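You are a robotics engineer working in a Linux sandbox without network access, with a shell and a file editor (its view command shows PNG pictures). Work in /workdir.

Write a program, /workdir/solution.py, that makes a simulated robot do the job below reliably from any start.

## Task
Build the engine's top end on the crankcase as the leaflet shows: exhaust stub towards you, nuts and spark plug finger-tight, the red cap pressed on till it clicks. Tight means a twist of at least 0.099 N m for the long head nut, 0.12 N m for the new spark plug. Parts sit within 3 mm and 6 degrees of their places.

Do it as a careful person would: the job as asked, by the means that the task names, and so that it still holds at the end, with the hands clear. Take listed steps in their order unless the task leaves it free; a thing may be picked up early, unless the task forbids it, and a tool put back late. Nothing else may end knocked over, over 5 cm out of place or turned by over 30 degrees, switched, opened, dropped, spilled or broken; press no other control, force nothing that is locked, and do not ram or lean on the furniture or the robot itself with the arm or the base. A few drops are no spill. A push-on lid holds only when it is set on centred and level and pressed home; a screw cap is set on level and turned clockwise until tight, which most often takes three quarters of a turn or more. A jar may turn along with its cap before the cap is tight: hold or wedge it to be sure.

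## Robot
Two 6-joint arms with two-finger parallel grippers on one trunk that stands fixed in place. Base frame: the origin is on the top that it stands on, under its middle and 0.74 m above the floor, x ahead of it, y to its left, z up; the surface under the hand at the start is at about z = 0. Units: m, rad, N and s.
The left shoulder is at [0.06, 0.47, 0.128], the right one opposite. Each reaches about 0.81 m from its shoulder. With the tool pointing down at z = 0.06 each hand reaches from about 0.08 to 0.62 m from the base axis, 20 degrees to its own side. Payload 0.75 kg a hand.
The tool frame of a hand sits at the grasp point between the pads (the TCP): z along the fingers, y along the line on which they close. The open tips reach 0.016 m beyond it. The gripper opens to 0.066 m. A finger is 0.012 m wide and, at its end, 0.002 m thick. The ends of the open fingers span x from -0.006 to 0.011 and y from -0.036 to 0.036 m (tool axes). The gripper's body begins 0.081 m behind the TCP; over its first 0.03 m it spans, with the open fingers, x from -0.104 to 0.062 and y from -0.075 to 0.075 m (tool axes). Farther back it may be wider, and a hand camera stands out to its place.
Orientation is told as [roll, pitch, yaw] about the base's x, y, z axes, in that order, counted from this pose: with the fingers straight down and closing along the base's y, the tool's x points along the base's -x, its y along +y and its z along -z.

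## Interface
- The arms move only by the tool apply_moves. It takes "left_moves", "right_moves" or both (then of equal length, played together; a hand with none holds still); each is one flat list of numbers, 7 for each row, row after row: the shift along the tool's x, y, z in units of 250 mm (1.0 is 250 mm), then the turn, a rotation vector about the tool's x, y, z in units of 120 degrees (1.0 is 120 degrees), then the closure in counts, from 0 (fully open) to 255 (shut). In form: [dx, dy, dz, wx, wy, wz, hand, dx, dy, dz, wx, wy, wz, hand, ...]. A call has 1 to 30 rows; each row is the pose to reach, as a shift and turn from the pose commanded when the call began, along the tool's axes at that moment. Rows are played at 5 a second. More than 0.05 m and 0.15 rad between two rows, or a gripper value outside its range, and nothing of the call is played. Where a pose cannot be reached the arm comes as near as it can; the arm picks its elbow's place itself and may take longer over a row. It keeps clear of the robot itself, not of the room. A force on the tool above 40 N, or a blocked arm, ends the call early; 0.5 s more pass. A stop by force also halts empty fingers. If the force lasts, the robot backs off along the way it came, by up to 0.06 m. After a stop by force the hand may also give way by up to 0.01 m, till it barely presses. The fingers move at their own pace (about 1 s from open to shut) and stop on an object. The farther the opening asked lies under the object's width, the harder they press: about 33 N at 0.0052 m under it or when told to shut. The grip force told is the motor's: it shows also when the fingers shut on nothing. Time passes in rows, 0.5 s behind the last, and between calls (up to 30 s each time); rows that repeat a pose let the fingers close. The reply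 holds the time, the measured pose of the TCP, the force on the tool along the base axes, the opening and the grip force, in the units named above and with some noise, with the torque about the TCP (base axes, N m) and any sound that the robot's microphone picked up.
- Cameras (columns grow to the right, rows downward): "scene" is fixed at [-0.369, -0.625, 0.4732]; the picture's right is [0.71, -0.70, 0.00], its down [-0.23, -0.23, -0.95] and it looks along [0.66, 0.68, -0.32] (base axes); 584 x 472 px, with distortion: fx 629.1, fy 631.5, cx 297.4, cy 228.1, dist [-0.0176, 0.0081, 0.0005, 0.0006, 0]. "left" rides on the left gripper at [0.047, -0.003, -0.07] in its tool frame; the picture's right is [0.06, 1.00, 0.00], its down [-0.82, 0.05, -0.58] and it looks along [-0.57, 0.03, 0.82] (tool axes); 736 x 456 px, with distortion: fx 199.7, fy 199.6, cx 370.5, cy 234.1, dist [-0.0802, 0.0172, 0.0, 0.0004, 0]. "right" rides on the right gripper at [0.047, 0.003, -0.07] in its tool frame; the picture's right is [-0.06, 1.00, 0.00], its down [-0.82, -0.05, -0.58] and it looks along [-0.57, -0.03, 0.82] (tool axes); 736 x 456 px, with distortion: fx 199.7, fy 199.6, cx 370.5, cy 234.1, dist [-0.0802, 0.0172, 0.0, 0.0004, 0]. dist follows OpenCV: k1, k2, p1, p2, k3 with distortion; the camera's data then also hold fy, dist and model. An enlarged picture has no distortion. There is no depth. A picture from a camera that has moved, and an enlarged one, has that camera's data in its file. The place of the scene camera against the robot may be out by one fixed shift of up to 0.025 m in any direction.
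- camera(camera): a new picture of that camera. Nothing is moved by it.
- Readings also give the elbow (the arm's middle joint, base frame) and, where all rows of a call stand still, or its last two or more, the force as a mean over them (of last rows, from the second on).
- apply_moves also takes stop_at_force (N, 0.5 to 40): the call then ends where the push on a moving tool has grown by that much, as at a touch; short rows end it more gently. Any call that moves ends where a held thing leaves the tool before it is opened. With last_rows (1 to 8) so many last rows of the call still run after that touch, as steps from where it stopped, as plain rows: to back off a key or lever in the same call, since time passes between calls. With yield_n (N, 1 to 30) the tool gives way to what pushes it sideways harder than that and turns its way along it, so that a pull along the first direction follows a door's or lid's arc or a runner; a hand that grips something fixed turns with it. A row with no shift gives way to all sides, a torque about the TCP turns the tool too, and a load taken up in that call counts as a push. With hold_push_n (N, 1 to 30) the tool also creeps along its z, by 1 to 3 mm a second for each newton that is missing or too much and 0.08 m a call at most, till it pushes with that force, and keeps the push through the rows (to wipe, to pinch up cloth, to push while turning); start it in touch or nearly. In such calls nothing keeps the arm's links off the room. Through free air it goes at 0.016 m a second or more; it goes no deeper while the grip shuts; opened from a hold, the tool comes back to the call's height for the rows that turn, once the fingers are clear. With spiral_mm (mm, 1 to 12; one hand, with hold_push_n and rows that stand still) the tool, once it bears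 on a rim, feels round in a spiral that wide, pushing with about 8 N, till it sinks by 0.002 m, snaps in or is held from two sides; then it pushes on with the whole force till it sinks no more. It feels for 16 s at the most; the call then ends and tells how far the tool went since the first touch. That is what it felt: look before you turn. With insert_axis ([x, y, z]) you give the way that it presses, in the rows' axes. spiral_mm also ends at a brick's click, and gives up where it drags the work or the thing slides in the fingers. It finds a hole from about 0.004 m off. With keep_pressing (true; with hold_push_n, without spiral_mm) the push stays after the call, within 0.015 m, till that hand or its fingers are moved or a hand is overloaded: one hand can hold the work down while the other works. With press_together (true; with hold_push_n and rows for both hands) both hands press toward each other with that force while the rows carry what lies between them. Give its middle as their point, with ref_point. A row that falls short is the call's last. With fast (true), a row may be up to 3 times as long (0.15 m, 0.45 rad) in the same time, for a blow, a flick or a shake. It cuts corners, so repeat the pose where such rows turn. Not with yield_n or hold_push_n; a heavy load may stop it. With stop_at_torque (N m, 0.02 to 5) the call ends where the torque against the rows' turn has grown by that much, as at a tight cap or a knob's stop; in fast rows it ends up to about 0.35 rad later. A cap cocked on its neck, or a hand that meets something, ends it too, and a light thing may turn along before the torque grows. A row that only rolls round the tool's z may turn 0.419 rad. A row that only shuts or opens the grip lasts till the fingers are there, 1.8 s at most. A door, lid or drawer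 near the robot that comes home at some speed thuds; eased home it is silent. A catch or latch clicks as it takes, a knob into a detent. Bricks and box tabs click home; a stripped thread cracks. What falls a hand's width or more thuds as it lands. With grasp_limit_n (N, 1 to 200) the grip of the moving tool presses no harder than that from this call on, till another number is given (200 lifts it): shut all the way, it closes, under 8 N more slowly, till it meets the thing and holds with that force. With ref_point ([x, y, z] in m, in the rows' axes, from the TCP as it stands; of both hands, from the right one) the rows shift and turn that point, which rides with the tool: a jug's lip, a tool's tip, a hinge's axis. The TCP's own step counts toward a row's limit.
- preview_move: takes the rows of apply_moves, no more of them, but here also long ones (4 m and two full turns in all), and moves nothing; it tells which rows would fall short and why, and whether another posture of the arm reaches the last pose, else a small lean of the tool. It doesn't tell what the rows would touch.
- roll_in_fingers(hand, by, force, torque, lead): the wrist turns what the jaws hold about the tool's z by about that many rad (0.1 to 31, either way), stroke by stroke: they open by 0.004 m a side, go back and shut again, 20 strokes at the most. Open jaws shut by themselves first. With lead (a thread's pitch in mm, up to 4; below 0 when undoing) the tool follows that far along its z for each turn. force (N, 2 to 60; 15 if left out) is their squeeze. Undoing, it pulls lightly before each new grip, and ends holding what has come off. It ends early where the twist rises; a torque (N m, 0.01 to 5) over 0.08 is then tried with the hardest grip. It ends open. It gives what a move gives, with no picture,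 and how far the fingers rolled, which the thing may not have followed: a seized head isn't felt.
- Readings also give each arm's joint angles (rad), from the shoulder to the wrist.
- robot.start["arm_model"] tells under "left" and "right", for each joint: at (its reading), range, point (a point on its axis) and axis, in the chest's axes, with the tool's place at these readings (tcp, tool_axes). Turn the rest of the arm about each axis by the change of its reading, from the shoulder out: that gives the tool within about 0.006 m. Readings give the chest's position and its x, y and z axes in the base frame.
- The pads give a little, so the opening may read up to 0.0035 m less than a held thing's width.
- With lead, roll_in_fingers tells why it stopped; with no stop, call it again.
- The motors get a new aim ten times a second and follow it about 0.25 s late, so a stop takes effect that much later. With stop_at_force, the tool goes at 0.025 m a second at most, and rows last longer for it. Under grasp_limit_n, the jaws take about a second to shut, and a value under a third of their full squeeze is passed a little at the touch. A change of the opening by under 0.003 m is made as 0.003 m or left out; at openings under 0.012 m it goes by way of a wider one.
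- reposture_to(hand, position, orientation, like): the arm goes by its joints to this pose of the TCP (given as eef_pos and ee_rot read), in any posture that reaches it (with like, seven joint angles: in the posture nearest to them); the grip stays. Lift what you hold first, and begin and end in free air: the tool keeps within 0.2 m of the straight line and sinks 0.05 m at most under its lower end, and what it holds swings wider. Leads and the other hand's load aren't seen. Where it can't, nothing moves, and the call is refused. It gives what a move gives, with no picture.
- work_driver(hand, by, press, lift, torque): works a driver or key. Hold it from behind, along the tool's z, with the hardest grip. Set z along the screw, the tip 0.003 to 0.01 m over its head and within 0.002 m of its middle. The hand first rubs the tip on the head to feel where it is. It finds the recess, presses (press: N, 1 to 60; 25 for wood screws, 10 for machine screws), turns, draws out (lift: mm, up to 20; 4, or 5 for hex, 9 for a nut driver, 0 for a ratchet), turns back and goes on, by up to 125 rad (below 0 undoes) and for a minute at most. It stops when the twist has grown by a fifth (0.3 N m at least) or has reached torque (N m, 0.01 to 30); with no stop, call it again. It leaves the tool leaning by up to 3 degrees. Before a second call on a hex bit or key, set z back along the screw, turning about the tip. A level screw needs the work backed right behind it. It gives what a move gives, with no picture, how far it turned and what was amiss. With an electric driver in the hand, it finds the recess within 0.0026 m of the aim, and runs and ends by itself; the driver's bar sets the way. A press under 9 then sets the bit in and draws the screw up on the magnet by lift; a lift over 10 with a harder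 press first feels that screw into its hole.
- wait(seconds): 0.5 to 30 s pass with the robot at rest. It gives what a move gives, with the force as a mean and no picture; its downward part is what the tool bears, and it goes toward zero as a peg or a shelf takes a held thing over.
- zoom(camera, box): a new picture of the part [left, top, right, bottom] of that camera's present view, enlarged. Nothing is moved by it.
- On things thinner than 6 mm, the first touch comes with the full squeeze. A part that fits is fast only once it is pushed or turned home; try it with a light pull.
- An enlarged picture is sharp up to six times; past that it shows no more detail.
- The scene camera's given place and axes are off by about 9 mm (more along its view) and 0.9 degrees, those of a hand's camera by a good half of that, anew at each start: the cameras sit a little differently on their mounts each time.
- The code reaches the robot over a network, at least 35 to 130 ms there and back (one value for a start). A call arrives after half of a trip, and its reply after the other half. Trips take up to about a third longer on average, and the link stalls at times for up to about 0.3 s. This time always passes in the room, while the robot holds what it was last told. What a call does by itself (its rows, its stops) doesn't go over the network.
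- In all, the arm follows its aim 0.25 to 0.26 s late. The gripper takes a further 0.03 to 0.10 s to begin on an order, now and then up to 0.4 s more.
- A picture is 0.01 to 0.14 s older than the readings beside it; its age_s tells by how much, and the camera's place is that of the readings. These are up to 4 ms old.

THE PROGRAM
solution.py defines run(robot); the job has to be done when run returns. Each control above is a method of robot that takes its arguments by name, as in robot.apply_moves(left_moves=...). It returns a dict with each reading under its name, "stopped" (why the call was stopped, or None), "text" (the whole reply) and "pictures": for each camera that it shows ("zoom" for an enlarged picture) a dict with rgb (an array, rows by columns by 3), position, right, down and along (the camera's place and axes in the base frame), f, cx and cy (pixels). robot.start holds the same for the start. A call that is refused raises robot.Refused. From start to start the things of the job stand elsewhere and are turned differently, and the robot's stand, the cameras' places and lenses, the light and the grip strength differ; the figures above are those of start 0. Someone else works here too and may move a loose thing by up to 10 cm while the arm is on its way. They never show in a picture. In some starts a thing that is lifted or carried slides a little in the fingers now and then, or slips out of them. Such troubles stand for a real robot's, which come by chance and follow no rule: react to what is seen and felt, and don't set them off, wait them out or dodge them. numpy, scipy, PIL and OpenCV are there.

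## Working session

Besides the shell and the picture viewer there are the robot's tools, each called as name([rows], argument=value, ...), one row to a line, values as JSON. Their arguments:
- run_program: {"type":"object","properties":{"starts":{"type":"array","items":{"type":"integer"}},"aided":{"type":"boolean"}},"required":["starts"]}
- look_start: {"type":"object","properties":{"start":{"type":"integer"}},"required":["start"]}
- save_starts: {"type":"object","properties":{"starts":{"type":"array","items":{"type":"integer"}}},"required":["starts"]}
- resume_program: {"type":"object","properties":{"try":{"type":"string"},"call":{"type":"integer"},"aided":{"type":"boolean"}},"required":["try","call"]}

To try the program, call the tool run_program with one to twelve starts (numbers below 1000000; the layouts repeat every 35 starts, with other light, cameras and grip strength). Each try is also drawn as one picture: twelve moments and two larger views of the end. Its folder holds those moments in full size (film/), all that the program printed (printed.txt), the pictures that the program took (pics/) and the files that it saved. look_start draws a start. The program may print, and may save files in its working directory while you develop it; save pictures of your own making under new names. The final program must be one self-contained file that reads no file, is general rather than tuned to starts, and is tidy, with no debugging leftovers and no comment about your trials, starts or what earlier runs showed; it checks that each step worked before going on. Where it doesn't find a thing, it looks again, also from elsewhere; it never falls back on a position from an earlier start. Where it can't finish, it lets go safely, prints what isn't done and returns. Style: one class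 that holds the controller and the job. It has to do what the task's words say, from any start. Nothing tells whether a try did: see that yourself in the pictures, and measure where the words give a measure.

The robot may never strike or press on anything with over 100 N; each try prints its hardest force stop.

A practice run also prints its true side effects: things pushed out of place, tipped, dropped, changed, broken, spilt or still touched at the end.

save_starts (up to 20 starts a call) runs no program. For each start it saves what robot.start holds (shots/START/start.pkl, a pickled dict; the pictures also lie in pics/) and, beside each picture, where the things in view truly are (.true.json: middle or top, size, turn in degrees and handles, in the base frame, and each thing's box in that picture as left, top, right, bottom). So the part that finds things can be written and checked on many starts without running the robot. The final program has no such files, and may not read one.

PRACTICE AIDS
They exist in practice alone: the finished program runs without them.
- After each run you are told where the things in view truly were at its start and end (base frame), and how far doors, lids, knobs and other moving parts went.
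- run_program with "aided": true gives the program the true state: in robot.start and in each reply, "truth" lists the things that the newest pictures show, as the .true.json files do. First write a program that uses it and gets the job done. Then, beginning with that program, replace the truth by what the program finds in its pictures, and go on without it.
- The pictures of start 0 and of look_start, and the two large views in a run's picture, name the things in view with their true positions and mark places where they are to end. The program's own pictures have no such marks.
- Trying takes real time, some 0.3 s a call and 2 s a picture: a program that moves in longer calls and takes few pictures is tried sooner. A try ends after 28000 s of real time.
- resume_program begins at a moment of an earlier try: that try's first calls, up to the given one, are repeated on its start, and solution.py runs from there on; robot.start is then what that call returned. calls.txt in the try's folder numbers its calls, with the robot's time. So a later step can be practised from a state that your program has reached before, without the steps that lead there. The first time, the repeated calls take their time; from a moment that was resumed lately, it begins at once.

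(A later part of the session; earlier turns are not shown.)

```bash
cd /workdir; cat src/g_move.py src/h_hand.py
```

```text
    # ---- keeping clear of things ----

    def reach(self, hand, pose):
        """The joint readings for a pose, or None where the arm cannot take it."""
        q = self.joints_for(hand, pose)
        return q if (q > JOINT_LOW).all() and (q < JOINT_HIGH).all() else None

    def reach_leaning(self, hand, pose, most=0.7, elbow=0.0):
        """The joint readings for a pose, with the tool leaning towards the shoulder till the elbow is bent that far."""
        axis = unit(np.cross(UP, shoulder_of(hand) - pose[:3, 3]))
        for angle in np.arange(0, most, 0.012):
            q = self.reach(hand, frame(pose[:3, 3], turn(axis * angle) @ pose[:3, :3]))
            if q is not None and q[2] >= elbow:
                return q
        return None

    def gaps(self, hand, q, opening, load=None, skip=(), floor=0.0):
        """How near the arm and its load (a thing in the tool's frame) come to a floor and to each thing close by."""
        tool = self.true_tool(hand, q)
        _, elbow, wrist = linkage(hand, q + self.arms[hand].errors[:6])
        finger = FINGER_BALLS + [0, opening / 2, 0, 0]
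        balls = np.r_[finger, finger * [1, -1, 1, 1], BODY_BALLS]
        if load is not None:
            balls = np.r_[balls, np.pad(carry(load.pose, load.shape.points), ((0, 0), (0, 1)))]
        points = np.r_[carry(tool, balls[:, :3]), np.linspace(wrist, elbow, 7)]
        radii = np.r_[balls[:, 3], np.full(7, 0.045)]
        gaps = [(points[:, 2] - radii).min() - floor]
        for item in self.things:
            if not any(item is other for other in skip):
                near = np.linalg.norm(points - middle_of(item), axis=1) - radii < item.shape.radius + 0.03
                if near.any():
                    gaps.append((distance_to(item, points[near]) - radii[near]).min())
        return np.array(gaps)

    def opening(self, hand):
        return self.reading[hand + "_opening"]

    def shaft(self, hand, pose, opening, load=None, skip=(), least=0.0, straight=0.01):
        """Joint readings from a pose straight up into free air, or None where the hand comes nearer to something than it may."""
        path = []
        for rise in np.arange(0, 0.25, 8 * MM):
            elbow = min(EASY_ELBOW, path[-1][2] - 0.01) if path and rise > straight else 0.0
            path.append(self.reach_leaning(hand, shifted(pose, rise * UP), elbow=elbow))
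            if path[-1] is None or self.gaps(hand, path[-1], opening, skip=skip).min() < least:
                return None
            if self.gaps(hand, path[-1], opening, load, floor=TRAVEL_FLOOR).min() > TRAVEL_GAP + 2 * MM:
                return path
        return None

    def free_air_over(self, hand, pose):
        path = self.shaft(hand, pose, self.opening(hand), self.arms[hand].grip, least=-np.inf)
        if path is None:
            raise Trouble(f"the {hand} arm has no way up from a place")
        return path

    def route(self, hand, start, goal):
        """Corners of a way between two joint readings that keeps clear of everything."""
        def gap(q):
            return self.gaps(hand, q, self.opening(hand), self.arms[hand].grip, floor=TRAVEL_FLOOR).min()

        room = min(TRAVEL_GAP, gap(start) - 2 * MM, gap(goal) - 2 * MM)

        def clear(a, b, ample):
            count = int(np.abs(b - a) @ [0.6, 0.6, 0.45, 0.25, 0.25, 0.12] / 0.012) + 2
            shares = np.linspace(0, 1, count)[np.argsort(np.arange(count) * 0.618 % 1)]
            return all(gap(a + (b - a) * share) >= min(ample, room + 0.1 * ample * count * min(share, 1 - share)) for share in shares)

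        def ways_up(q):
            higher = [self.reach_leaning(hand, shifted(self.true_tool(hand, q), rise * UP), elbow=EASY_ELBOW) for rise in (0.04, 0.1, 0.16)]
            return [[]] + [[above] for above in higher if above is not None] + [[np.array([q[0], -0.35, 1.75, 0, 1.6, q[5]])]]

        ups, downs = ways_up(start), ways_up(goal)
        for ample in (2 * TRAVEL_GAP, TRAVEL_GAP, TRAVEL_GAP / 2):
            for a, b in sorted(np.ndindex(len(ups), len(downs)), key=sum):
                corners = [start, *ups[a], *downs[b], goal]
                if all(clear(*leg, ample) for leg in zip(corners, corners[1:])):
                    return corners[1:]
        raise Trouble(f"no clear way for the {hand} arm")

    # ---- moving precisely with joints that stick ----

    def aim_for(self, hand, q, heading):
        """Where joints that move by their heading's sign have to be aimed for friction to leave them at q."""
        outreach = np.linalg.norm((linkage(hand, q)[2] - shoulder_of(hand))[:2])
        band = JOINT_BAND + JOINT_BAND_BY_OUTREACH * outreach + self.arms[hand].lag
        return q + band.mean(0) + heading * (band[1] - band[0]) / 2

    def learn_lag(self, hand, goal, heading):
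        miss = goal - self.told_joints(hand)
        arm = self.arms[hand]
        arm.lag = np.clip(arm.lag + miss * np.abs(heading) * (0.4 + 0.2 * np.array([-heading, heading])), -0.016, 0.016)

    def follow(self, hand, path, pace=1.0, **options):
        """Takes the joints through a path of readings; tells why they were stopped, or None."""
        last, heading = self.told_joints(hand), np.zeros(6)
        aims = []
        for q in path:
            moves = np.abs(q - last) > 1.5 * MM
            heading, last = np.where(moves, np.sign(q - last), heading), np.where(moves, q, last)
            aims.append(self.aim_for(hand, q, heading))
        return self.play(hand, self.rows_along(hand, aims, pace), **options)

    def move(self, hand, path):
        """Follows a path to its end. Friction in a stretched arm can read as a push, so such an arm may go on after a stop."""
        for _ in range(4):
            corners = np.array([self.told_joints(hand), *path])
            stopped = self.follow(hand, path)
            if not stopped:
                return
            self.relax(hand)
            if self.told_joints(hand)[2] > EASY_ELBOW + 0.1:
                break
            away = np.linalg.norm(corners - self.told_joints(hand), axis=1)
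            path = path[np.argmin(away[:-1] + away[1:] - np.linalg.norm(np.diff(corners, axis=0), axis=1)):]
        raise Trouble(f"the {hand} arm was stopped on its way")

    def travel(self, hand, goal):
        """Takes an arm through free air, with the other one out of its way."""
        self.park(OTHER[hand])
        self.move(hand, self.route(hand, self.told_joints(hand), goal))

    def park(self, hand):
        if np.linalg.norm(self.tool(hand)[:3, 3] - self.park_pose(hand)[:3, 3]) > 0.05:
            self.move(hand, self.route(hand, self.told_joints(hand), self.reach(hand, self.park_pose(hand))))

    def rise(self, hand):
        within = np.clip(self.told_joints(hand), JOINT_LOW + 0.02, JOINT_HIGH - 0.02)
        self.move(hand, self.free_air_over(hand, self.true_tool(hand, within)))

    def descend(self, hand, pose):
        """Travels to the free air over a pose and comes straight down to it."""
        path = self.free_air_over(hand, pose)
        self.travel(hand, path[-1])
        if len(path) > 1:
            self.move(hand, path[-2::-1])

    def correction(self, hand, pose, point, tolerance):
        """What is amiss with the tool's pose, in tolerances, and the joints' change that mends it with the fewest big joints."""
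        q, at = self.told_joints(hand), frame(point)
        now = self.tool(hand) @ at
        miss = step_between(now, pose @ at) / tolerance
        slopes = np.array([step_between(now, self.true_tool(hand, q + d) @ at) / tolerance for d in 1e-4 * np.eye(6)]).T / 1e-4
        for joints in ([3, 4, 5], [0, 3, 4, 5], [0, 2, 3, 4, 5], [0, 1, 2, 3, 4, 5]):
            change = np.zeros(6)
            part = slopes[:, joints]
            change[joints] = np.linalg.solve(part.T @ part + 400 * np.eye(len(joints)), part.T @ miss)
            if np.linalg.norm(slopes @ change - miss) < 0.8:
                break
        return miss, np.clip(q + change, JOINT_LOW, JOINT_HIGH) - q

    def step_joints(self, hand, change, learn=True):
        heading = np.sign(change) * (np.abs(change) > 1.0 * MM)
        goal = self.told_joints(hand) + change
        self.anchor(hand, self.aim_for(hand, goal, heading))
        if learn:
            self.learn_lag(hand, goal, heading)

    def relax(self, hand):
        """Aims the joints where they stand, so that the tool presses no more."""
        self.step_joints(hand, np.zeros(6))

    def settle(self, hand, pose, point=(0, 0, 0), sideways=0.5 * MM, upwards=1.0 * MM, tilt=0.012, tries=8):
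        """Brings the tool to a pose, minding most where a point of its frame lies; tells what is amiss, in tolerances."""
        tolerance = np.array([sideways, sideways, upwards, tilt, tilt, tilt])
        for attempt in range(tries + 1):
            miss, change = self.correction(hand, pose, point, tolerance)
            if np.linalg.norm(miss) < 1.2 + 0.08 * attempt or attempt == tries:
                self.note("  settled", attempt, (miss * tolerance * 1e3).round(1))
                return np.linalg.norm(miss)
            if np.abs(change).max() > 0.08:
                self.glide(hand, pose)
            else:
                self.step_joints(hand, change)

    def line_to(self, hand, pose):
        """Joint readings that take the tool straight to a pose."""
        now = self.tool(hand)
        step = step_between(now, pose)
        count = int(np.linalg.norm(step[:3]) / (6 * MM)) + 1
        path = [self.reach_leaning(hand, nudged(now, step * (k + 1) / count)) for k in range(count)]
        if any(q is None for q in path):
            raise Trouble(f"a place is out of the {hand} arm's reach")
        return path

    def glide(self, hand, pose):
        self.move(hand, self.line_to(hand, pose))

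    def press(self, hand, pose, point, force):
        """Moves the tool to a pose and bears down there with a point of its frame; tells how far above the pose that stays."""
        path = self.line_to(hand, pose)
        heights = [carry(self.true_tool(hand, path[-1] + d), point)[2] for d in 1e-4 * np.eye(7, 6)]
        give = force * (heights[-1] - np.array(heights[:6])) / 1e-4 / JOINT_STIFFNESS
        self.follow(hand, path + [path[-1] + give * share for share in np.linspace(0, 1, 2 + int(force / 5))[1:]] + [path[-1] + give])
        miss = carry(self.tool(hand), point) - carry(pose, point)
        self.note("  pressed", force, (miss * 1e3).round(1), self.reading[hand + "_ft_force"], self.heard)
        return miss[2]

    def set_opening(self, hand, opening, **options):
        arm = self.arms[hand]
        closure = float(np.clip(255 * (1 - opening / FULL_OPENING), 0, 255))
        if closure != arm.closure:
            arm.closure = closure
            self.order(self.robot.apply_moves, **{hand + "_moves": [0.0] * 6 + [closure]}, **options)

    # ---- choosing grasps ----

    @staticmethod
    def grasp_at(place, azimuth, tilt, depth, width, cost=0.0, ahead=3):
        """The tool's pose in a thing's frame that has the place between the pads, so many millimetres beyond the TCP."""
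        pose = frame(np.array(place) * MM, about_z(azimuth) @ about_y(np.radians(tilt)) @ POINT_DOWN)
        return Record(pose=pose @ frame([-ahead * MM, 0, -depth * MM]), width=width * MM, opening=(width + 11) * MM, cost=cost)

    def grasps_for(self, item, tilts):
        quarters = np.arange(4) * np.pi / 2
        if item.kind in ("base gasket", "head gasket", "barrel"):
            radius, height, depth, width = (30, 62, 8, 21.5) if item.kind == "barrel" else (29.5, 1, 13, 17)
            return [self.grasp_at([radius * np.cos(a), radius * np.sin(a), height], a + b, tilt, depth, width, abs(tilt) / 30)
                    for a in quarters for b in quarters[1::2] for tilt in tilts]
        if item.kind == "head":
            return [self.grasp_at([0, 0, 25], a, tilt, 10, 31, abs(tilt) / 30) for a in quarters[::2] for tilt in tilts]
        station, depth, width = RODS[item.kind]
        if is_upright(item) and item.kind in HEXAGONS:
            station, depth, width = HEXAGONS[item.kind]
            return [self.grasp_at([0, 0, station], a, tilt, depth, width, abs(tilt) / 30, 0) for a in BEARINGS[::4] for tilt in tilts]
        if item.kind == "washer" and item.pose[2, 3] < self.ground(item.pose[None, :3, 3])[0] + 2 * MM:
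            depth += 1.6
        if is_upright(item):
            return [self.grasp_at([0, 0, station], a, tilt, depth, width, abs(tilt) / 30) for a in BEARINGS for tilt in tilts]
        top = np.arctan2(item.pose[2, 1], item.pose[2, 0])
        return [self.grasp_at([0, 0, station], top + roll + np.pi * (tilt < 0), tilt, depth + less, width + 2 * (item.kind == "nut"),
                              4 * abs(roll) + less / 3)
                for roll in (0, -0.25, 0.25) for less in (0, 2) for tilt in tilts if abs(tilt) > 30]

    def strain(self, hand, pose, opening, skip, rise=0.0):
        """How awkward a pose is for an arm that has to come down to it upright; infinite where it cannot."""
        q = self.reach(hand, pose) if pose[2, 2] < -0.5 else None
        above = None if q is None else self.reach_leaning(hand, shifted(pose, rise * UP), 0.04)
        if above is None:
            return np.inf
        gaps = self.gaps(hand, q, opening, skip=skip)
        if gaps.min() < 0.3 * MM:
            return np.inf
        ends = np.minimum(above - JOINT_LOW, JOINT_HIGH - above)
        return np.exp(-gaps / (4 * MM)).sum() * 3 + np.exp(-ends / [0.1, 0.1, 0.2, 0.3, 0.08, 0.2]) @ [2, 2, 6, 2, 2, 2]

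    def plan(self, item, goals, tilts, rise=0.0):
        """The best arm, grasp and goal for carrying a thing to one of the goals in one go, or None."""
        known, options, poses = {}, [], [item.pose]
        if item.kind in ("dowel", "nut") and not is_upright(item):
            poses.append(item.pose @ frame(item.shape.middle * 2, about_y(np.pi)))

        def strain(hand, pose, opening, rise):
            key = (hand, rise, (pose.round(4) + 0.0).tobytes())
            if key not in known:
                known[key] = self.strain(hand, pose, opening, [item], rise)
            return known[key]

        for hand in SIDE:
            for pose in poses:
                for grasp in self.grasps_for(thing(item.kind, pose), tilts):
                    cost = grasp.cost + strain(hand, pose @ grasp.pose, grasp.opening, 0.0)
                    if cost < np.inf:
                        options.append(Record(cost=cost, hand=hand, grasp=grasp, start=pose, goal=None))
        best = None
        for option in sorted(options, key=lambda option: option.cost):
            if best is not None and option.cost > best.cost - 0.5:
                break
            costs = [strain(option.hand, goal @ option.grasp.pose, option.grasp.opening, rise) for goal in goals]
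            option.cost, option.goal = option.cost + min(costs), goals[np.argmin(costs)]
            if option.cost < (np.inf if best is None else best.cost) and all(
                    self.shaft(option.hand, pose @ option.grasp.pose, option.grasp.opening, skip=[item]) for pose in (option.start, option.goal)):
                best = option
        if best:
            self.note("plan", item.kind, best.hand, round(best.cost, 2), len(known),
                      self.reach(best.hand, best.start @ best.grasp.pose).round(2), self.reach(best.hand, best.goal @ best.grasp.pose).round(2))
        return best

    # ---- looking from the hand ----

    def show(self, picture, items):
        pass

    def near(self, item, picture):
        """The other things that may hide a part of this one in a picture."""
        eye, middle = picture.pose[:3, 3], middle_of(item)
        others = []
        for other in self.things + [self.in_hand(hand) for hand in SIDE if self.arms[hand].held is not None]:
            share = np.clip((middle_of(other) - eye) @ (middle - eye) / np.sum((middle - eye) ** 2), 0, 1)
            if other is not item and np.linalg.norm(eye + share * (middle - eye) - middle_of(other)) < other.shape.radius + item.shape.radius:
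                others.append(other)
        return others

    def look_at(self, hand, item, play, reach, drops=(0,)):
        """Fits a thing to a close-up from where the hand is, trying it lower by each drop; tells whether it shows there."""
        picture = self.close_up(hand, carry(item.pose, item.shape.points), reach + 1 * MM)
        before, others, fits = item.pose, self.near(item, picture), []
        for drop in drops:
            item.pose = shifted(before, -drop * MM * UP)
            fits.append((self.fit(item, [picture], play, reach, others) - 0.008 * abs(drop), item.pose))
        support, item.pose = max(fits, key=lambda fit: fit[0])
        self.note("look", item.kind, [round(fit[0], 2) for fit in fits], (step_between(before @ frame(item.shape.middle), item.pose @ frame(item.shape.middle)) * 1e3).round(1))
        self.show(picture, [item])
        if support < 0.2:
            item.pose = before
        return support >= 0.2

    def in_hand(self, hand):
        """The held thing, put where the hand has it."""
        arm = self.arms[hand]
        arm.held.pose = self.tool(hand) @ arm.grip.pose
        return arm.held

    def holds(self, hand):
        return self.arms[hand].held is not None and self.opening(hand) > 0.55 * self.arms[hand].width

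    def check_hold(self, hand):
        if not self.holds(hand):
            raise Trouble(f"the {self.arms[hand].held.kind} slipped out of the fingers")

    def look_in_hand(self, hand):
        """Checks that the thing is still held, and sees how."""
        arm = self.arms[hand]
        self.check_hold(hand)
        item = self.in_hand(hand)
        self.look_at(hand, item, freedom([1.5, 0.7, 1], [1.5, 4, 1.5], self.tool(hand)[:3, :3]), 3 * MM, (0, -3, 3, 6))
        arm.grip.pose = inverse(self.tool(hand)) @ item.pose

    def top_end(self):
        """The studs and the parts on them as one thing, with the edges that can be relied on."""
        solids, edges = [], []
        for item in [thing("studs", self.engine.pose)] + [item for item in self.things if item.fixed and item.kind in FITTINGS]:
            pose = inverse(self.engine.pose) @ item.pose
            if carry(pose, item.shape.points)[:, 2].max() > 0.135:
                solids += [carry(pose, solid) / MM for solid in item.shape.solids]
                if item.kind in ("studs", "head"):
                    own = item.shape.edges
                    edges.append(np.c_[carry(pose, own[:, :3]) / MM, own[:, 3:6] @ pose[:3, :3].T, own[:, 6] / MM])
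        return thing("studs", self.engine.pose, shape(solids, edges))

    def sight_engine(self, hand, guess):
        """Where the engine stands as this arm sees it from where it is."""
        top = self.top_end()
        top.pose = guess
        picture = self.close_up(hand, carry(top.pose, top.shape.edges[:, :3]), 4 * MM)
        load = [self.in_hand(hand)] if self.arms[hand].held is not None else []
        support = self.fit(top, [picture], freedom([2, 2, 1], [0.2, 0.2, 0.7]), 4 * MM, load)
        self.note("studs", round(support, 2), (step_between(guess @ frame([0, 0, .17]), top.pose @ frame([0, 0, .17])) * 1e3).round(1))
        self.show(picture, [top])
        return top.pose if support > 0.2 else guess

    # ---- taking up and setting down ----

    def pick(self, item, option):
        hand, grasp, arm = option.hand, option.grasp, self.arms[option.hand]
        item.pose = option.start
        self.set_opening(hand, grasp.opening)
        self.travel(hand, self.free_air_over(hand, item.pose @ grasp.pose)[-1])
        if not self.look_at(hand, item, self.play_of(item, 3), 7 * MM):
            raise Trouble(f"the {item.kind} is no longer where it was")
        above = carry(item.pose, item.shape.points)[:, 2].max() - carry(item.pose @ grasp.pose, [0, 0, 16 * MM])[2] + 6 * MM
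        self.glide(hand, shifted(item.pose @ grasp.pose, above * UP))
        if not self.look_at(hand, item, self.play_of(item, 1.5), 4 * MM):
            raise Trouble(f"the {item.kind} is no longer where it was")
        self.settle(hand, shifted(item.pose @ grasp.pose, above * UP), sideways=1.2 * MM, upwards=2.5 * MM, tilt=0.02, tries=3)
        self.glide(hand, shifted(item.pose @ grasp.pose, 1 * MM * UP))
        self.settle(hand, item.pose @ grasp.pose, [0, 0, 10 * MM], sideways=0.7 * MM, upwards=0.7 * MM)
        self.look_at(hand, item, self.play_of(item, 1), 2 * MM)
        grip = inverse(self.tool(hand)) @ item.pose
        self.set_opening(hand, 0)
        self.note("closed", self.opening(hand), (step_between(inverse(grasp.pose), grip) * 1e3).round(1))
        if not 0.68 * grasp.width < self.opening(hand) < grasp.width + 3 * MM:
            self.set_opening(hand, grasp.opening)
            raise Trouble(f"the fingers missed the {item.kind}")
        across = grip[:3, :3] @ grasp.pose[:3, 1]
        grip = frame(axes=turn(np.cross(across, [0, 1, 0]) * [1, 0, 1])) @ grip
        grip[1, 3] -= (grip @ grasp.pose)[1, 3]
        self.forget(item)
        arm.held, arm.grip, arm.width, arm.origin = item, thing(item.kind, grip), grasp.width, item.pose
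        self.rise(hand)

    def let_go(self, hand):
        arm = self.arms[hand]
        self.relax(hand)
        item = self.in_hand(hand)
        self.set_opening(hand, arm.width + 9 * MM)
        self.things.append(item)
        arm.held = arm.grip = None
        return item

    def set_down(self, hand, goal):
        arm = self.arms[hand]
        self.travel(hand, self.free_air_over(hand, goal @ inverse(arm.grip.pose))[-1])
        self.look_in_hand(hand)
        pose, foot = goal @ inverse(arm.grip.pose), arm.grip.pose[:3, 3]
        self.glide(hand, shifted(pose, 6 * MM * UP))
        self.settle(hand, shifted(pose, 4 * MM * UP), foot, sideways=3 * MM, upwards=1.5 * MM, tries=3)
        self.press(hand, shifted(pose, (self.tool(hand) - pose)[:3, 3] * [1, 1, 0]), foot, 1.5)
        item = self.let_go(hand)
        item.pose, item.merit = frame([*item.pose[:2, 3], goal[2, 3]], goal[:3, :3]), np.inf
        self.rise(hand)

    def free_spots(self, item):
        """Places on the bench with room for a thing, the roomy ones between the arms first."""
        spots = np.array([(x, y, 0.005) for x in np.arange(0.08, 0.45, 0.02) for y in np.arange(-0.3, 0.36, 0.02)])
        room = np.min([distance_to(other, spots) for other in self.things if other is not item], 0) - item.shape.radius
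        merit = np.where(room > 0.018, 3 * np.minimum(room, 0.06) - 0.5 * np.abs(spots[:, 1]), -np.inf)
        chosen = []
        while len(chosen) < 12 and merit.max() > -np.inf:
            chosen.append(spots[merit.argmax(), :2])
            merit[np.linalg.norm(spots[:, :2] - chosen[-1], axis=1) < 0.06] = -np.inf
        return chosen

    def relay(self, item, goals, tilts, rise):
        """The best way to set a thing down where an arm can take it on to the goals: upright, or else lying where it can be stood up."""
        spots, options = self.free_spots(item), []
        for spot in spots:
            first = self.plan(item, turned_about(frame([*spot, 0], goals[0][:3, :3]), 24 if item.kind in RODS else len(goals)), SLANTS)
            self.forget(item)
            second = first and self.plan(thing(item.kind, first.goal), goals, tilts, rise)
            self.things.append(item)
            if second:
                first.cost += second.cost
                options.append(first)
            if len(options) >= 3 and min(option.cost for option in options) < 3 + len(options):
                break
        if not options and not is_upright(item):
            roll = np.arctan2(item.pose[2, 1], -item.pose[2, 0])
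            options = [self.plan(item, [self.resting(item.kind, spot, yaw, True, roll).pose for yaw in BEARINGS], (-105, -90, -75, 75, 90, 105))
                       for spot in spots[:4]]
        return min(filter(None, options), key=lambda option: option.cost, default=None)

    def fetch(self, kind, goals, tilts, rise):
        """Takes up a thing of a kind so that it can be brought to one of the goals; tells the hand and the goal."""
        for attempt in range(4):
            item = self.locate(kind)
            direct = self.plan(item, goals, tilts, rise)
            relay = None if direct and (direct.cost < 7 or attempt) else self.relay(item, goals, tilts, rise)
            if direct and (relay is None or direct.cost < relay.cost + 2):
                self.pick(item, direct)
                return direct.hand, direct.goal
            if relay is None:
                item.merit = -1.0
                raise Trouble(f"no arm gets at the {kind}")
            self.pick(item, relay)
            self.set_down(relay.hand, relay.goal)
        raise Trouble(f"the {kind} could not be brought within reach")
```

```bash
cd /workdir; cat src/b_shapes.py src/e_sight.py
```

```text
# ---- the things of the job as convex solids and visible edges, drawn in millimetres ----

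BEARINGS = np.radians(np.arange(0, 360, 15))
FACE_NORMALS = np.r_[np.c_[np.cos(BEARINGS), np.sin(BEARINGS), 0 * BEARINGS], [UP, -UP]]


def polygon(corners, spacing=2.5):
    corners = np.asarray(corners, float)
    return np.concatenate([np.linspace(a, b, max(1, round(np.linalg.norm(b - a) / spacing)), endpoint=False)
                           for a, b in zip(corners, np.roll(corners, -1, 0))])


def circle(radius, x=0, y=0):
    angles = np.linspace(0, 2 * np.pi, max(24, int(2.5 * radius)), endpoint=False)
    return np.c_[x + radius * np.cos(angles), y + radius * np.sin(angles)]


def hexagon(across_flats, turned=0, spacing=1.5):
    return polygon(circle(across_flats / np.sqrt(3))[turned // 15::4], spacing)


def oblong(half_x, half_y, corner=0.0, x=0, y=0):
    arcs = [np.array([np.cos(a), np.sin(a)]) * corner + [sx * (half_x - corner), sy * (half_y - corner)]
            for k, (sx, sy) in enumerate([(1, 1), (-1, 1), (-1, -1), (1, -1)])
            for a in (k + np.linspace(0, 1, 7 if corner else 1)) * np.pi / 2]
    return polygon(arcs) + [x, y]


def prism(outline, bottom, top):
    return np.concatenate([np.c_[outline, np.full(len(outline), z)] for z in (bottom, top)])


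def rim(outline, z):
    """Edge points round an outline; each row is a place, a direction and a radius of rounding."""
    ahead = np.roll(outline, -1, 0)
    flat = np.zeros((len(outline), 1))
    return np.c_[(outline + ahead) / 2, flat + z, unit(ahead - outline), flat, flat]


def line(start, end, radius=0.0, spacing=2.0):
    start, end = np.array(start, float), np.array(end, float)
    count = max(2, round(np.linalg.norm(end - start) / spacing))
    places = start + (np.arange(count)[:, None] + 0.5) / count * (end - start)
    return np.c_[places, np.tile([*unit(end - start), radius], (count, 1))]


def flanks(radius, bottom, top, x=0, y=0, spacing=1.0):
    """The two silhouette lines of an upright cylinder."""
    return np.concatenate([line([x, y, bottom], [x, y, top], r, spacing) for r in (radius, -radius)])


def hexagon_edges(across_flats, bottom, top, turned=0):
    return np.concatenate([rim(hexagon(across_flats, turned), z) for z in (bottom, top)]
                          + [line([*corner, bottom], [*corner, top], spacing=1.5) for corner in hexagon(across_flats, turned, 100)])


def shape(solids, edges=(), normals=FACE_NORMALS):
    solids = [solid * MM for solid in solids]
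    points = np.concatenate(solids)
    middle = (points.min(0) + points.max(0)) / 2
    return Record(solids=solids, normals=normals, offsets=np.array([(solid @ normals.T).max(0) for solid in solids]),
                  edges=np.concatenate([np.zeros((0, 7)), *edges]) * [MM, MM, MM, 1, 1, 1, MM],
                  points=points, middle=middle, radius=np.linalg.norm(points - middle, axis=1).max(), height=points[:, 2].max())


STUDS = [(-28, 28), (28, -28), (28, 28), (-28, -28)]
DOWEL_STUDS = STUDS[:2]
PEGS = [(-28.5, y) for y in (-66, -22, 22, 66)]
DECK, PISTON_TOP, STUD_TOP = 68.0, 117.0, 173.5


def bands(inner, bottom, top):
    """The solids of the cylinder's square section round a bore."""
    half, middle = (38 - inner) / 2, (38 + inner) / 2
    outlines = [oblong(38, half, half, 0, side * middle) for side in (-1, 1)]
    outlines += [oblong(half, 38, half, side * middle, 0) for side in (-1, 1)] + [circle(11, 0.88 * x, 0.88 * y) for x, y in STUDS]
    return [prism(outline, bottom, top) for outline in outlines]


def gasket_shape():
    return shape(bands(21, 0, 2), [rim(oblong(38, 38, 10), 2), rim(circle(21), 2)] + [rim(circle(5.2, *at), 2) for at in STUDS])


SHAPES = {
    "crankcase": shape(
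        [prism(oblong(55, 77), 0, 8), prism(oblong(41, 41, 8), 8, DECK), prism(oblong(28, 48), 8, 58),
         prism(oblong(14, 58), 8, 46), prism(oblong(7, 73), 8, 40), prism(circle(20), 74, PISTON_TOP - 2.5)]
        + [prism(circle(3, *at), DECK, STUD_TOP - 1.2) for at in STUDS]
        + [prism(circle(5.5, x, y), 8, 12) for x in (-45, 45) for y in (-67, 67)],
        [rim(oblong(55, 77), 8)[::2], rim(oblong(41, 41, 8), DECK), rim(circle(20), PISTON_TOP - 2.5),
         rim(circle(17.5), PISTON_TOP)]
        + [rim(circle(5.1, *at), DECK) for at in DOWEL_STUDS]
        + [flanks(3, DECK + 10, STUD_TOP - 15, *at, spacing=4) for at in STUDS]
        + [flanks(2.85, STUD_TOP - 14, STUD_TOP - 2, *at) for at in STUDS]
        + [rim(circle(r, *at), z) for at in STUDS for r, z in ((1.8, STUD_TOP), (2.9, STUD_TOP - 1.2))]),
    "studs": shape(
        [prism(circle(3, *at), STUD_TOP - 36, STUD_TOP - 1.2) for at in STUDS],
        [flanks(3, STUD_TOP - 36, STUD_TOP - 15, *at, spacing=2) for at in STUDS]
        + [flanks(2.85, STUD_TOP - 14, STUD_TOP - 2, *at) for at in STUDS]
        + [rim(circle(r, *at), z) for at in STUDS for r, z in ((1.8, STUD_TOP), (2.9, STUD_TOP - 1.2))]),
    "board": shape(
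        [prism(oblong(102, 86), 0, 9), prism(circle(13, 76.5, 44), 9, 26)]
        + [prism(circle(6, *at), 9, 19) for at in PEGS] + [prism(circle(2.6, *at), 19, 24) for at in PEGS]
        + [prism(circle(2.6, x, y), 9, 19) for x in (-81, 21) for _, y in PEGS],
        [rim(oblong(102, 86), 9)[::3], rim(circle(13, 76.5, 44), 26), rim(circle(7.5, 76.5, 44), 25)]
        + [rim(circle(2.6, x, y), 19)[::3] for x in (-81, 21) for _, y in PEGS]),
    "leaflet": shape([np.array([(x, y, z) for z in range(0, 261, 52) for x in (z * 150 / 260 - 97, 97) for y in range(-213, 214, 71)])],
                     [rim(oblong(95, 210), 0)[::3]], normals=np.r_[FACE_NORMALS, [unit([-260, 0, 150])]]),
    "mast": shape([prism(circle(55), 0, 100), prism(circle(45), 100, 900)]),
    "arm base": shape([prism(circle(112), 0, 25), prism(circle(85), 25, 170)]),
    "holder": shape([prism(oblong(41, 18), 0, 6)] + [prism(oblong(41, 3, 0, 0, y), 6, 15) for y in (-15, 15)],
                    [rim(oblong(41, 3, 0, 0, y), 15) for y in (-15, 15)]),
    "base gasket": gasket_shape(),
    "head gasket": gasket_shape(),
    "barrel": shape(
        [prism(oblong(38, 38, 10), 0, 66.5), prism(oblong(41, 41, 10), 10, 60), *bands(24, 66.5, 70)]
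        + [prism(oblong(16, y, 0, -55, 0), 38 - z, 38 + z) for y, z in ((12.5, 4), (9, 9), (4, 12.5))],
        [rim(oblong(38, 38, 10), 70), rim(circle(24), 70), rim(circle(20.5), 67)]
        + [rim(circle(5.1 if at in DOWEL_STUDS else 3.6, *at), 70) for at in STUDS]
        + [line([-44, 0, 38], [-70, 0, 38], r, 1.0) for r in (13.5, -13.5)]),
    "head": shape(
        [prism(oblong(42, 42, 10), 0, 12), prism(oblong(42, 15), 12, 30), prism(oblong(16, 41), 12, 17)]
        + [prism(circle(8.5, *at), 12, 18.5) for at in STUDS],
        [rim(oblong(42, 42, 10), 12), rim(circle(15.5), 30), rim(circle(8.3), 30)]
        + [rim(circle(r, *at), 18.5) for at in STUDS for r in (3.6, 8.5)]
        + [line([17 * s, y + d, 30], [42 * s, y + d, 30], spacing=4) for s in (-1, 1)
           for y in range(-14, 15, 7) for d in (-1.1, 1.1)]),
    "dowel": shape([prism(circle(5), 0.8, 13.2)],
                   [rim(circle(5), 0.8), rim(circle(5), 13.2), rim(circle(3.4), 14), rim(circle(3.4), 0), flanks(5, 1, 13)]),
    "washer": shape([prism(circle(8), 0, 3)], [rim(circle(8), 0), rim(circle(8), 3), rim(circle(3.5), 3)]),
    "nut": shape([prism(hexagon(13), 0, 24)], [hexagon_edges(13, 0, 24), rim(circle(3.2), 0), rim(circle(3.2), 24)]),
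    "plug": shape(
        [prism(circle(6.8), 0, 13.5), prism(circle(9.3), 13.5, 22), prism(hexagon(20.4, 30), 22, 30), prism(circle(5.5), 30, 61),
         prism(circle(3), 61, 68.2)],
        [flanks(6.8, 2, 13), flanks(9.3, 14, 21), rim(circle(9.3), 13.5), hexagon_edges(20.4, 22, 30, 30), flanks(5.5, 31, 61),
         rim(circle(5.5), 61), flanks(3, 61, 68), rim(circle(3), 68.2), rim(circle(2.2), 69)]),
    "cap": shape([prism(circle(10), 0, 38), np.r_[prism(circle(9.5), 38, 38), prism(circle(6.5), 50, 50)]],
                 [flanks(9.8, 0, 38, spacing=1.5), rim(circle(10), 0), rim(circle(6.5), 50), flanks(8.7, 40, 43), flanks(7.2, 46, 49)]),
}


# The large things: the height and the heights' range of the edges to seek from above, and the turns that look alike there.
LARGE = {"crankcase": (8, 0, 2), "leaflet": (0, 0, 2), "board": (9, 0, 2), "barrel": (70, 3, 4), "head": (21, 10, 2),
         "base gasket": (2, 0, 4), "head gasket": (2, 0, 4)}
# The loose things in the order in which they are sought, and how many there are.
STOCK = {"board": 1, "barrel": 1, "head": 1, "head gasket": 1, "base gasket": 1, "cap": 1, "plug": 1, "washer": 4, "nut": 4,
         "dowel": 4}


# Where the fingers take the round things: the height on the thing, how far beyond the TCP, and the width there.
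RODS = {"dowel": (10, 12, 10), "washer": (1.5, 13.5, 16), "nut": (17.5, 10, 13), "plug": (42, 10, 11), "cap": (25, 9, 20)}
HEXAGONS = {"nut": RODS["nut"], "plug": (26.5, 11, 21)}
SLANTS = (0, -15, 15, -35, 35, -45, 45, -55, 55)
# How each part goes on: its turns that are alike, the fingers' slants on it, the height at which it meets the engine,
# and how far below that it surely is on.
FITTINGS = {kind: Record(alike=alike, tilts=tilts, entry=entry, enough=enough) for kind, alike, tilts, entry, enough in [
    ("dowel", 24, SLANTS[:3], STUD_TOP, 4.5), ("base gasket", 4, SLANTS[:3], STUD_TOP, 4.5),
    ("barrel", 1, (0, -10, 10, -18, 18), STUD_TOP, 4.5), ("head gasket", 4, SLANTS[:3], STUD_TOP, 4.5),
    ("head", 2, SLANTS[:3], STUD_TOP, 4.5), ("washer", 24, SLANTS[:5], STUD_TOP, 4.5), ("nut", 12, SLANTS[:1], STUD_TOP, 3),
    ("plug", 12, SLANTS[:1], 171, 3), ("cap", 24, SLANTS, 227.5, 12)]}
# The opening and the forces with which the fingertips press a part home.
PRESSINGS = {"dowel": (6, (18, 25, 32)), "barrel": (56, (15, 28)), "head": (21, (15, 28)), "cap": (0, (22, 30, 38))}
TORQUES = {"nut": 0.099, "plug": 0.12}
# The leaflet's steps: the part, its seat in the crankcase's frame, and how far above that the fingers leave it.
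STEPS = ([("dowel", (*at, DECK - 7), 39) for at in DOWEL_STUDS] + [("base gasket", (0, 0, DECK), 55), ("barrel", (0, 0, 69.5), 0)]
         + [("dowel", (*at, 132.5), 14) for at in DOWEL_STUDS] + [("head gasket", (0, 0, 139.3), 5), ("head", (0, 0, 141.3), 0)]
         + [("washer", (*at, 159.3), 5) for at in STUDS] + [("nut", (*at, 162.3), 0) for at in STUDS]
         + [("plug", (0, 0, 158.7), 0), ("cap", (0, 0, 197.7), 0)])


def finger_section(back):
    """The least and the greatest x, and the y beyond the pad, of a finger so many millimetres behind its tip."""
    wedge = min(back, 60)
    return -0.5 - 0.49 * wedge, 7.5 + 0.38 * wedge, 0.1 * wedge, 2 + 0.46 * wedge


def finger_shape():
    corners = np.array([(x, y, 16 - back) for back in (0, 60, 90)
                        for x in finger_section(back)[:2] for y in finger_section(back)[2:]])
    normals = unit([(-1, 0, 0.49), (1, 0, 0.38), (0, -1, -0.1), (0, 1, 0.46), (0, 0, 1), (0, 0, -1), (1, 0, 0), (0, 1, 0)])
    return shape([corners], normals=normals)


def hand_balls():
    """Balls (x, y, z, radius) that cover one finger, and the rest of the hand."""
    finger = []
    for back in (0, 4, 9, 15, 22, 30, 39, 49, 60, 72, 84):
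        x0, x1, y0, y1 = finger_section(back)
        finger += [(x, y, 16 - back, 0.04 * back)
                   for x, y in polygon([(x0, y0), (x1, y0), (x1, y1), (x0, y1)], 4 + back / 8)]
    body = [(x, y, -86, 17) for x in (-10, 10) for y in range(-70, 71, 14)]
    body += [(x, y, z, 26) for x in (-100, -75) for y in (-12, 12) for z in (-116, -122)]
    body += [(48, 0, -82, 16), (32, 0, -88, 14), (-45, 0, -120, 22)] + [(0, 0, z, 48) for z in range(-130, -221, -30)]
    return np.array(finger) * MM, np.array(body) * MM


FINGER = finger_shape()
FINGER_BALLS, BODY_BALLS = hand_balls()


def thing(kind, pose, form=None, fixed=False):
    return Record(kind=kind, pose=pose, shape=form or SHAPES[kind], fixed=fixed, support=0.0, merit=0.0)


def is_upright(item):
    return item.pose[2, 2] > 0.7


def turned_about(pose, count):
    return [pose @ frame(axes=about_z(2 * np.pi * k / count)) for k in range(count)]


def middle_of(item):
    return carry(item.pose, item.shape.middle)


def distance_to(item, points):
    """About how far the points lie outside a thing; never more than in truth."""
    heights = carry(inverse(item.pose), points) @ item.shape.normals.T
    return np.min([(heights - offsets).max(-1) for offsets in item.shape.offsets], 0)


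def hidden_by(item, eye, points, growth=-0.3 * MM):
    """Which points the thing hides from the eye."""
    local = inverse(item.pose)
    room = item.shape.offsets + growth - carry(local, eye) @ item.shape.normals.T
    rates = ((points - eye) @ local[:3, :3].T @ item.shape.normals.T)[:, None]
    times = room / np.where(np.abs(rates) < 1e-9, 1e-9, rates)
    entry, leave = np.where(rates <= -1e-9, times, 0).max(-1), np.where(rates > -1e-9, times, 1).min(-1)
    return (entry < leave).any(-1)


def fingers_of(tool, opening):
    mirror = np.diag([1.0, -1.0, 1.0, 1.0])
    return [thing("finger", tool @ side @ frame([0, opening / 2, 0]), FINGER) for side in (np.eye(4), mirror)]


    # ---- fitting a thing's edges to pictures ----

    @staticmethod
    def visible_edges(item, picture, others, reach):
        """The edge points that a picture shows of a thing, with their directions along and across."""
        eye, edges = picture.pose[:3, 3], item.shape.edges
        places, along, radius = carry(item.pose, edges[:, :3]), edges[:, 3:6] @ item.pose[:3, :3].T, edges[:, 6:]
        towards = eye - places
        towards -= along * (towards * along).sum(1, keepdims=True)
        share = np.minimum(np.abs(radius) / np.linalg.norm(towards, axis=1, keepdims=True), 1)
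        places = places + np.abs(radius) * share * unit(towards) + radius * np.sqrt(1 - share ** 2) * np.cross(along, unit(towards))
        rays = unit(places - eye)
        pixels = project(picture, places)
        across = np.cross(rays, along)
        shown = ((pixels > 4).all(1) & (pixels < picture.size - 4).all(1) & (rays @ picture.pose[:3, 2] > 0.4)
                 & (np.linalg.norm(across, axis=1) > 0.15))
        blockers = [(item, -0.3 * MM)] + [(finger, 0.5 * MM) for finger in picture.fingers]
        for blocker, growth in blockers + [(other, min(reach / 3, 1.0 * MM)) for other in others]:
            shown[shown] = ~hidden_by(blocker, eye, places[shown] - rays[shown] * max(0, 3 * growth), growth)
        return places[shown], along[shown], unit(across[shown])

    @staticmethod
    def edge_peaks(picture, places, along, across, offsets):
        """How clear an edge lies at each offset across each edge point, and its exact offset."""
        step = offsets[1] - offsets[0]
        pixel = np.median((places - picture.pose[:3, 3]) @ picture.pose[:3, 2]) / picture.fx
        span = max(step, 1.1 * pixel, 0.14 * MM)
        spots = places[:, None] + across[:, None] * offsets[:, None]
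        pixels = [project(picture, spots + sign * span * across[:, None] + slide * span * along[:, None])
                  for sign in (1, -1) for slide in (-1.2, 1.2)]
        low = np.clip(np.min(pixels, (0, 1, 2)) - 8, 0, picture.size - 2).astype(int)
        high = np.clip(np.max(pixels, (0, 1, 2)) + 8, low + 2, picture.size).astype(int)
        patch = np.log(picture.rgb[low[1]:high[1], low[0]:high[0]].astype(np.float32) + 14)
        patch = cv2.GaussianBlur(patch, (0, 0), 0.6 * span / pixel)
        a, b, c, d = (sample(patch, p - low, cv2.BORDER_REPLICATE) for p in pixels)
        change = (a + b - c - d) / 2
        contrast = np.sqrt(change.mean(-1) ** 2 + 5 * change.var(-1))
        before, after = np.roll(contrast, 1, 1), np.roll(contrast, -1, 1)
        peak = (contrast > before) & (contrast >= after)
        peak[:, [0, -1]] = False
        exact = offsets + step * np.clip(peak_offset(before, contrast, after), -0.5, 0.5)
        return peak * contrast ** 2 / (contrast ** 2 + 0.09 ** 2), exact, pixel

    def fit(self, item, pictures, play, reach, others=()):
        """Moves a thing, within its play, onto the edges in the pictures; tells what share of its own they bear out."""
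        start, middle = item.pose, middle_of(item)
        amounts = np.zeros(play.shape[1])
        trials = np.random.default_rng(0).uniform(-1, 1, (1500, len(amounts)))
        trials *= np.linspace(0, 1, len(trials))[:, None] ** 0.25
        support = 0.0
        for reach in (reach, *np.geomspace(reach, 1.2 * MM, 2 + int(np.log2(reach / MM)))):
            offsets = np.linspace(-reach, reach, 33)
            found = []
            for picture in pictures:
                places, along, across = self.visible_edges(item, picture, others, reach)
                if len(places) > 3:
                    strength, exact, pixel = self.edge_peaks(picture, places, along, across, offsets)
                    slopes = np.c_[across, np.cross(places - middle_of(item), across)] @ play
                    found.append((strength, exact, slopes, np.full((len(places), 1), max(reach / 8, 0.2 * MM, 0.5 * pixel))))
            if not found:
                return 0.0
            strength, exact, slopes, width = (np.concatenate(part) for part in zip(*found))
            change = np.zeros(len(amounts))
            if reach > 2 * MM:
                table = cv2.GaussianBlur(strength.astype(np.float32), (13, 1), 1.8)
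                table = np.pad(table - table.mean(1, keepdims=True), ((0, 0), (1, 1)))[::1 + len(table) // 400]
                steps = trials * np.minimum(2.5, 0.5 * reach / (slopes.std(0) + np.abs(slopes.mean(0)) + 1e-9))
                columns = np.rint(slopes[::1 + len(slopes) // 400] @ steps.T * 16 / reach).astype(int) + 17
                merit = np.take_along_axis(table, np.clip(columns, 0, 34), 1).mean(0)
                change = steps[np.argmax(merit - 0.0015 * ((amounts + steps) ** 2).sum(1))]
            for _ in range(5):
                miss = exact - (slopes @ change)[:, None]
                likely = strength * np.exp(-0.5 * (miss / width) ** 2)
                weight = likely / (likely.sum(1, keepdims=True) + 0.15) / (3 * width) ** 2
                normal = slopes.T @ (slopes * weight.sum(1, keepdims=True)) + np.eye(len(amounts))
                change = change + np.linalg.solve(normal, slopes.T @ (weight * miss).sum(1) - amounts - change)
            amounts += change
            item.pose = nudged(frame(middle), play @ amounts) @ frame(-middle) @ start
            support = likely.max(1).sum() / max(len(likely), 0.25 * len(item.shape.edges) * len(pictures))
        return support
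```

run_program(starts=[0,3,14,8])

```text
start 0: the program ran to its end; ended at 2878 s after 2001 calls; force stops 5, the hardest at 40 N; side effects: none; picture: runs/027_start0/film.png
truly, at the start (base frame, m): grey base gasket middle [0.278, 0.267, 0.016], turned -87.0 degrees; copper head gasket middle [0.417, 0.292, 0.016], turned -96.0 degrees; black cylinder barrel middle [0.407, 0.161, 0.035], turned -60.0 degrees; finned cylinder head middle [0.221, 0.113, 0.015], turned 30.0 degrees; hollow dowel middle [0.28, -0.286, 0.016], turned -11.0 degrees; thick washer middle [0.308, -0.162, 0.021], turned -90.0 degrees; hollow dowel middle [0.507, -0.248, 0.007], turned -25.0 degrees; thick washer middle [0.308, -0.206, 0.021], turned -90.0 degrees; hollow dowel middle [0.149, -0.197, 0.007], turned 147.0 degrees; thick washer middle [0.308, -0.25, 0.021], turned -90.0 degrees; thick washer middle [0.308, -0.294, 0.021], turned -90.0 degrees; long head nut middle [0.196, -0.006, 0.007], turned 144.0 degrees; long head nut middle [0.416, -0.022, 0.007], turned -150.0 degrees; long head nut middle [0.418, -0.271, 0.016], turned -54.0 degrees; long head nut middle [0.494, -0.027, 0.007], turned 122.0 degrees; new spark plug middle [0.171, -0.117, 0.01], turned 60.0 degrees
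truly, at the end (base frame, m): grey base gasket middle [0.295, -0.03, 0.069], turned 179.0 degrees; copper head gasket middle [0.295, -0.031, 0.14], turned 90.0 degrees; black cylinder barrel middle [0.28, -0.03, 0.104], turned -90.0 degrees; finned cylinder head middle [0.295, -0.031, 0.156], turned -90.0 degrees; thick washer middle [0.323, -0.002, 0.16], turned -159.0 degrees; hollow dowel middle [0.267, -0.002, 0.069], turned -158.0 degrees; thick washer middle [0.267, -0.058, 0.16], turned -22.0 degrees; thick washer middle [0.267, -0.002, 0.16], turned 24.0 degrees; thick washer middle [0.323, -0.058, 0.16], turned 22.0 degrees; long head nut middle [0.267, -0.002, 0.174], turned -18.0 degrees; long head nut middle [0.267, -0.058, 0.174], turned 59.0 degrees; long head nut middle [0.323, -0.002, 0.174], turned -9.0 degrees; long head nut middle [0.323, -0.058, 0.174], turned 59.0 degrees; new spark plug middle [0.295, -0.031, 0.193], turned 77.0 degrees; red plug cap middle [0.295, -0.031, 0.223], turned -82.0 degrees; new shoe middle [0.255, -0.482, 0.014], turned -90.0 degrees

start 3: the program ran to its end; ended at 1500 s after 1107 calls; force stops 0; side effects: none; picture: runs/027_start3/film.png
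truly, at the start (base frame, m): grey base gasket middle [0.221, 0.3, 0.016], turned -88.0 degrees; copper head gasket middle [0.391, 0.375, 0.016], turned -72.0 degrees; black cylinder barrel middle [0.168, 0.183, 0.035], turned -107.0 degrees; finned cylinder head middle [0.155, -0.024, 0.015], turned 94.0 degrees; hollow dowel middle [0.167, -0.112, 0.007], turned -35.0 degrees; thick washer middle [0.308, -0.112, 0.021], turned -90.0 degrees; hollow dowel middle [0.24, 0.069, 0.015], turned -32.0 degrees; thick washer middle [0.308, -0.156, 0.021], turned -90.0 degrees; hollow dowel middle [0.452, -0.001, 0.007], turned 144.0 degrees; thick washer middle [0.308, -0.2, 0.021], turned -90.0 degrees; hollow dowel middle [0.329, -0.068, 0.007], turned 108.0 degrees; thick washer middle [0.308, -0.244, 0.021], turned -90.0 degrees; long head nut middle [0.451, 0.208, 0.007], turned 25.0 degrees; long head nut middle [0.432, 0.042, 0.007], turned 147.0 degrees; long head nut middle [0.18, -0.235, 0.007], turned -162.0 degrees; long head nut middle [0.55, -0.154, 0.007], turned -172.0 degrees
truly, at the end (base frame, m): grey base gasket middle [0.295, 0.02, 0.069], turned 0.0 degrees; copper head gasket middle [0.268, 0.057, 0.129], turned 5.0 degrees; black cylinder barrel middle [0.28, 0.02, 0.105], turned -90.0 degrees; finned cylinder head middle [0.155, -0.024, 0.015], turned 94.0 degrees; thick washer middle [0.308, -0.112, 0.021], turned -90.0 degrees; hollow dowel middle [0.323, -0.008, 0.139], turned -67.0 degrees; thick washer middle [0.308, -0.156, 0.021], turned -90.0 degrees; hollow dowel middle [0.323, -0.008, 0.068], turned -145.0 degrees; thick washer middle [0.308, -0.2, 0.021], turned -90.0 degrees; thick washer middle [0.308, -0.244, 0.021], turned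 -90.0 degrees; long head nut middle [0.451, 0.208, 0.007], turned 25.0 degrees; long head nut middle [0.432, 0.042, 0.007], turned 147.0 degrees; long head nut middle [0.18, -0.235, 0.007], turned -162.0 degrees; long head nut middle [0.55, -0.154, 0.007], turned -172.0 degrees; new spark plug middle [0.389, -0.038, 0.01], turned -95.0 degrees; red plug cap middle [0.5, -0.18, 0.01], turned 131.0 degrees
Stopped: no loose head gasket was found. Not done: head gasket, head, washer, washer, washer, washer, nut, nut, nut, nut, plug, cap.

start 14: the program ran to its end; ended at 1532 s after 1055 calls; force stops 0; side effects: none; picture: runs/027_start14/film.png
truly, at the start (base frame, m): grey base gasket middle [0.129, 0.285, 0.016], turned -94.0 degrees; copper head gasket middle [0.414, 0.33, 0.016], turned -85.0 degrees; black cylinder barrel middle [0.355, 0.189, 0.035], turned 128.0 degrees; finned cylinder head middle [0.352, 0.054, 0.015], turned -71.0 degrees; hollow dowel middle [0.098, -0.081, 0.007], turned 147.0 degrees; thick washer middle [0.258, -0.112, 0.021], turned -90.0 degrees; hollow dowel middle [0.256, 0.188, 0.007], turned 44.0 degrees; thick washer middle [0.258, -0.156, 0.021], turned -90.0 degrees; hollow dowel middle [0.18, 0.086, 0.005], turned 72.0 degrees; thick washer middle [0.258, -0.2, 0.021], turned -90.0 degrees; hollow dowel middle [0.137, -0.176, 0.007], turned -65.0 degrees; thick washer middle [0.258, -0.244, 0.021], turned -90.0 degrees; long head nut middle [0.26, -0.341, 0.007], turned 94.0 degrees; long head nut middle [0.147, 0.053, 0.007], turned 131.0 degrees; long head nut middle [0.361, -0.326, 0.007], turned -89.0 degrees; long head nut middle [0.108, -0.318, 0.007], turned 64.0 degrees
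truly, at the end (base frame, m): grey base gasket middle [0.245, 0.02, 0.069], turned 0.0 degrees; copper head gasket middle [0.246, 0.02, 0.14], turned 0.0 degrees; black cylinder barrel middle [0.23, 0.02, 0.104], turned -90.0 degrees; finned cylinder head middle [0.245, 0.019, 0.156], turned 90.0 degrees; hollow dowel middle [0.217, 0.048, 0.068], turned -152.0 degrees; thick washer middle [0.217, -0.008, 0.16], turned -23.0 degrees; thick washer middle [0.273, 0.048, 0.16], turned -157.0 degrees; long head nut middle [0.217, 0.048, 0.174], turned 34.0 degrees; long head nut middle [0.147, 0.053, 0.007], turned 131.0 degrees; long head nut middle [0.273, -0.008, 0.174], turned 179.0 degrees; long head nut middle [0.108, -0.318, 0.007], turned 64.0 degrees; new spark plug middle [0.2, -0.303, 0.01], turned -105.0 degrees; red plug cap middle [0.117, -0.012, 0.01], turned 167.0 degrees; flange nut middle [0.245, -0.62, 0.093], turned -90.0 degrees; blue shoe spring middle [0.248, -0.593, 0.059], turned 175.0 degrees; clutch bell middle [0.245, -0.62, 0.061], turned -90.0 degrees
Stopped: the right arm was stopped on its way. Not done: nut, nut, plug, cap.

start 8: the program ran to its end; ended at 644 s after 458 calls; force stops 0; side effects: none; picture: runs/027_start8/film.png
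truly, at the start (base frame, m): grey base gasket middle [0.146, 0.329, 0.016], turned -105.0 degrees; copper head gasket middle [0.366, 0.357, 0.016], turned -73.0 degrees; black cylinder barrel middle [0.331, 0.209, 0.035], turned -7.0 degrees; finned cylinder head middle [0.053, 0.193, 0.015], turned 77.0 degrees; hollow dowel middle [0.414, -0.154, 0.007], turned -172.0 degrees; thick washer middle [0.258, -0.112, 0.021], turned -90.0 degrees; hollow dowel middle [0.448, -0.191, 0.007], turned 126.0 degrees; thick washer middle [0.258, -0.156, 0.021], turned -90.0 degrees; hollow dowel middle [0.511, -0.178, 0.007], turned -116.0 degrees; thick washer middle [0.258, -0.2, 0.021], turned -90.0 degrees; hollow dowel middle [0.143, -0.236, 0.007], turned -151.0 degrees; thick washer middle [0.258, -0.244, 0.021], turned -90.0 degrees; long head nut middle [0.343, 0.036, 0.007], turned -97.0 degrees; long head nut middle [0.31, -0.31, 0.007], turned 65.0 degrees; long head nut middle [0.4, -0.24, 0.011], turned 0.0 degrees; long head nut middle [0.396, -0.029, 0.007], turned -115.0 degrees
truly, at the end (base frame, m): grey base gasket middle [0.199, 0.313, 0.012], turned -153.0 degrees; copper head gasket middle [0.366, 0.357, 0.016], turned -73.0 degrees; black cylinder barrel middle [0.331, 0.209, 0.035], turned -7.0 degrees; finned cylinder head middle [0.053, 0.193, 0.015], turned 77.0 degrees; hollow dowel middle [0.414, -0.154, 0.007], turned -172.0 degrees; thick washer middle [0.258, -0.112, 0.021], turned -90.0 degrees; hollow dowel middle [0.448, -0.191, 0.007], turned 126.0 degrees; thick washer middle [0.258, -0.156, 0.021], turned -90.0 degrees; hollow dowel middle [0.273, -0.008, 0.068], turned -101.0 degrees; thick washer middle [0.258, -0.2, 0.021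], turned -90.0 degrees; hollow dowel middle [0.217, 0.048, 0.068], turned -33.0 degrees; thick washer middle [0.258, -0.244, 0.021], turned -90.0 degrees; long head nut middle [0.343, 0.036, 0.007], turned -97.0 degrees; long head nut middle [0.31, -0.31, 0.007], turned 65.0 degrees; long head nut middle [0.4, -0.24, 0.011], turned 0.0 degrees; long head nut middle [0.396, -0.029, 0.007], turned -115.0 degrees
Stopped: the fingers missed the base gasket. Not done: base gasket, barrel, dowel, dowel, head gasket, head, washer, washer, washer, washer, nut, nut, nut, nut, plug, cap.
```

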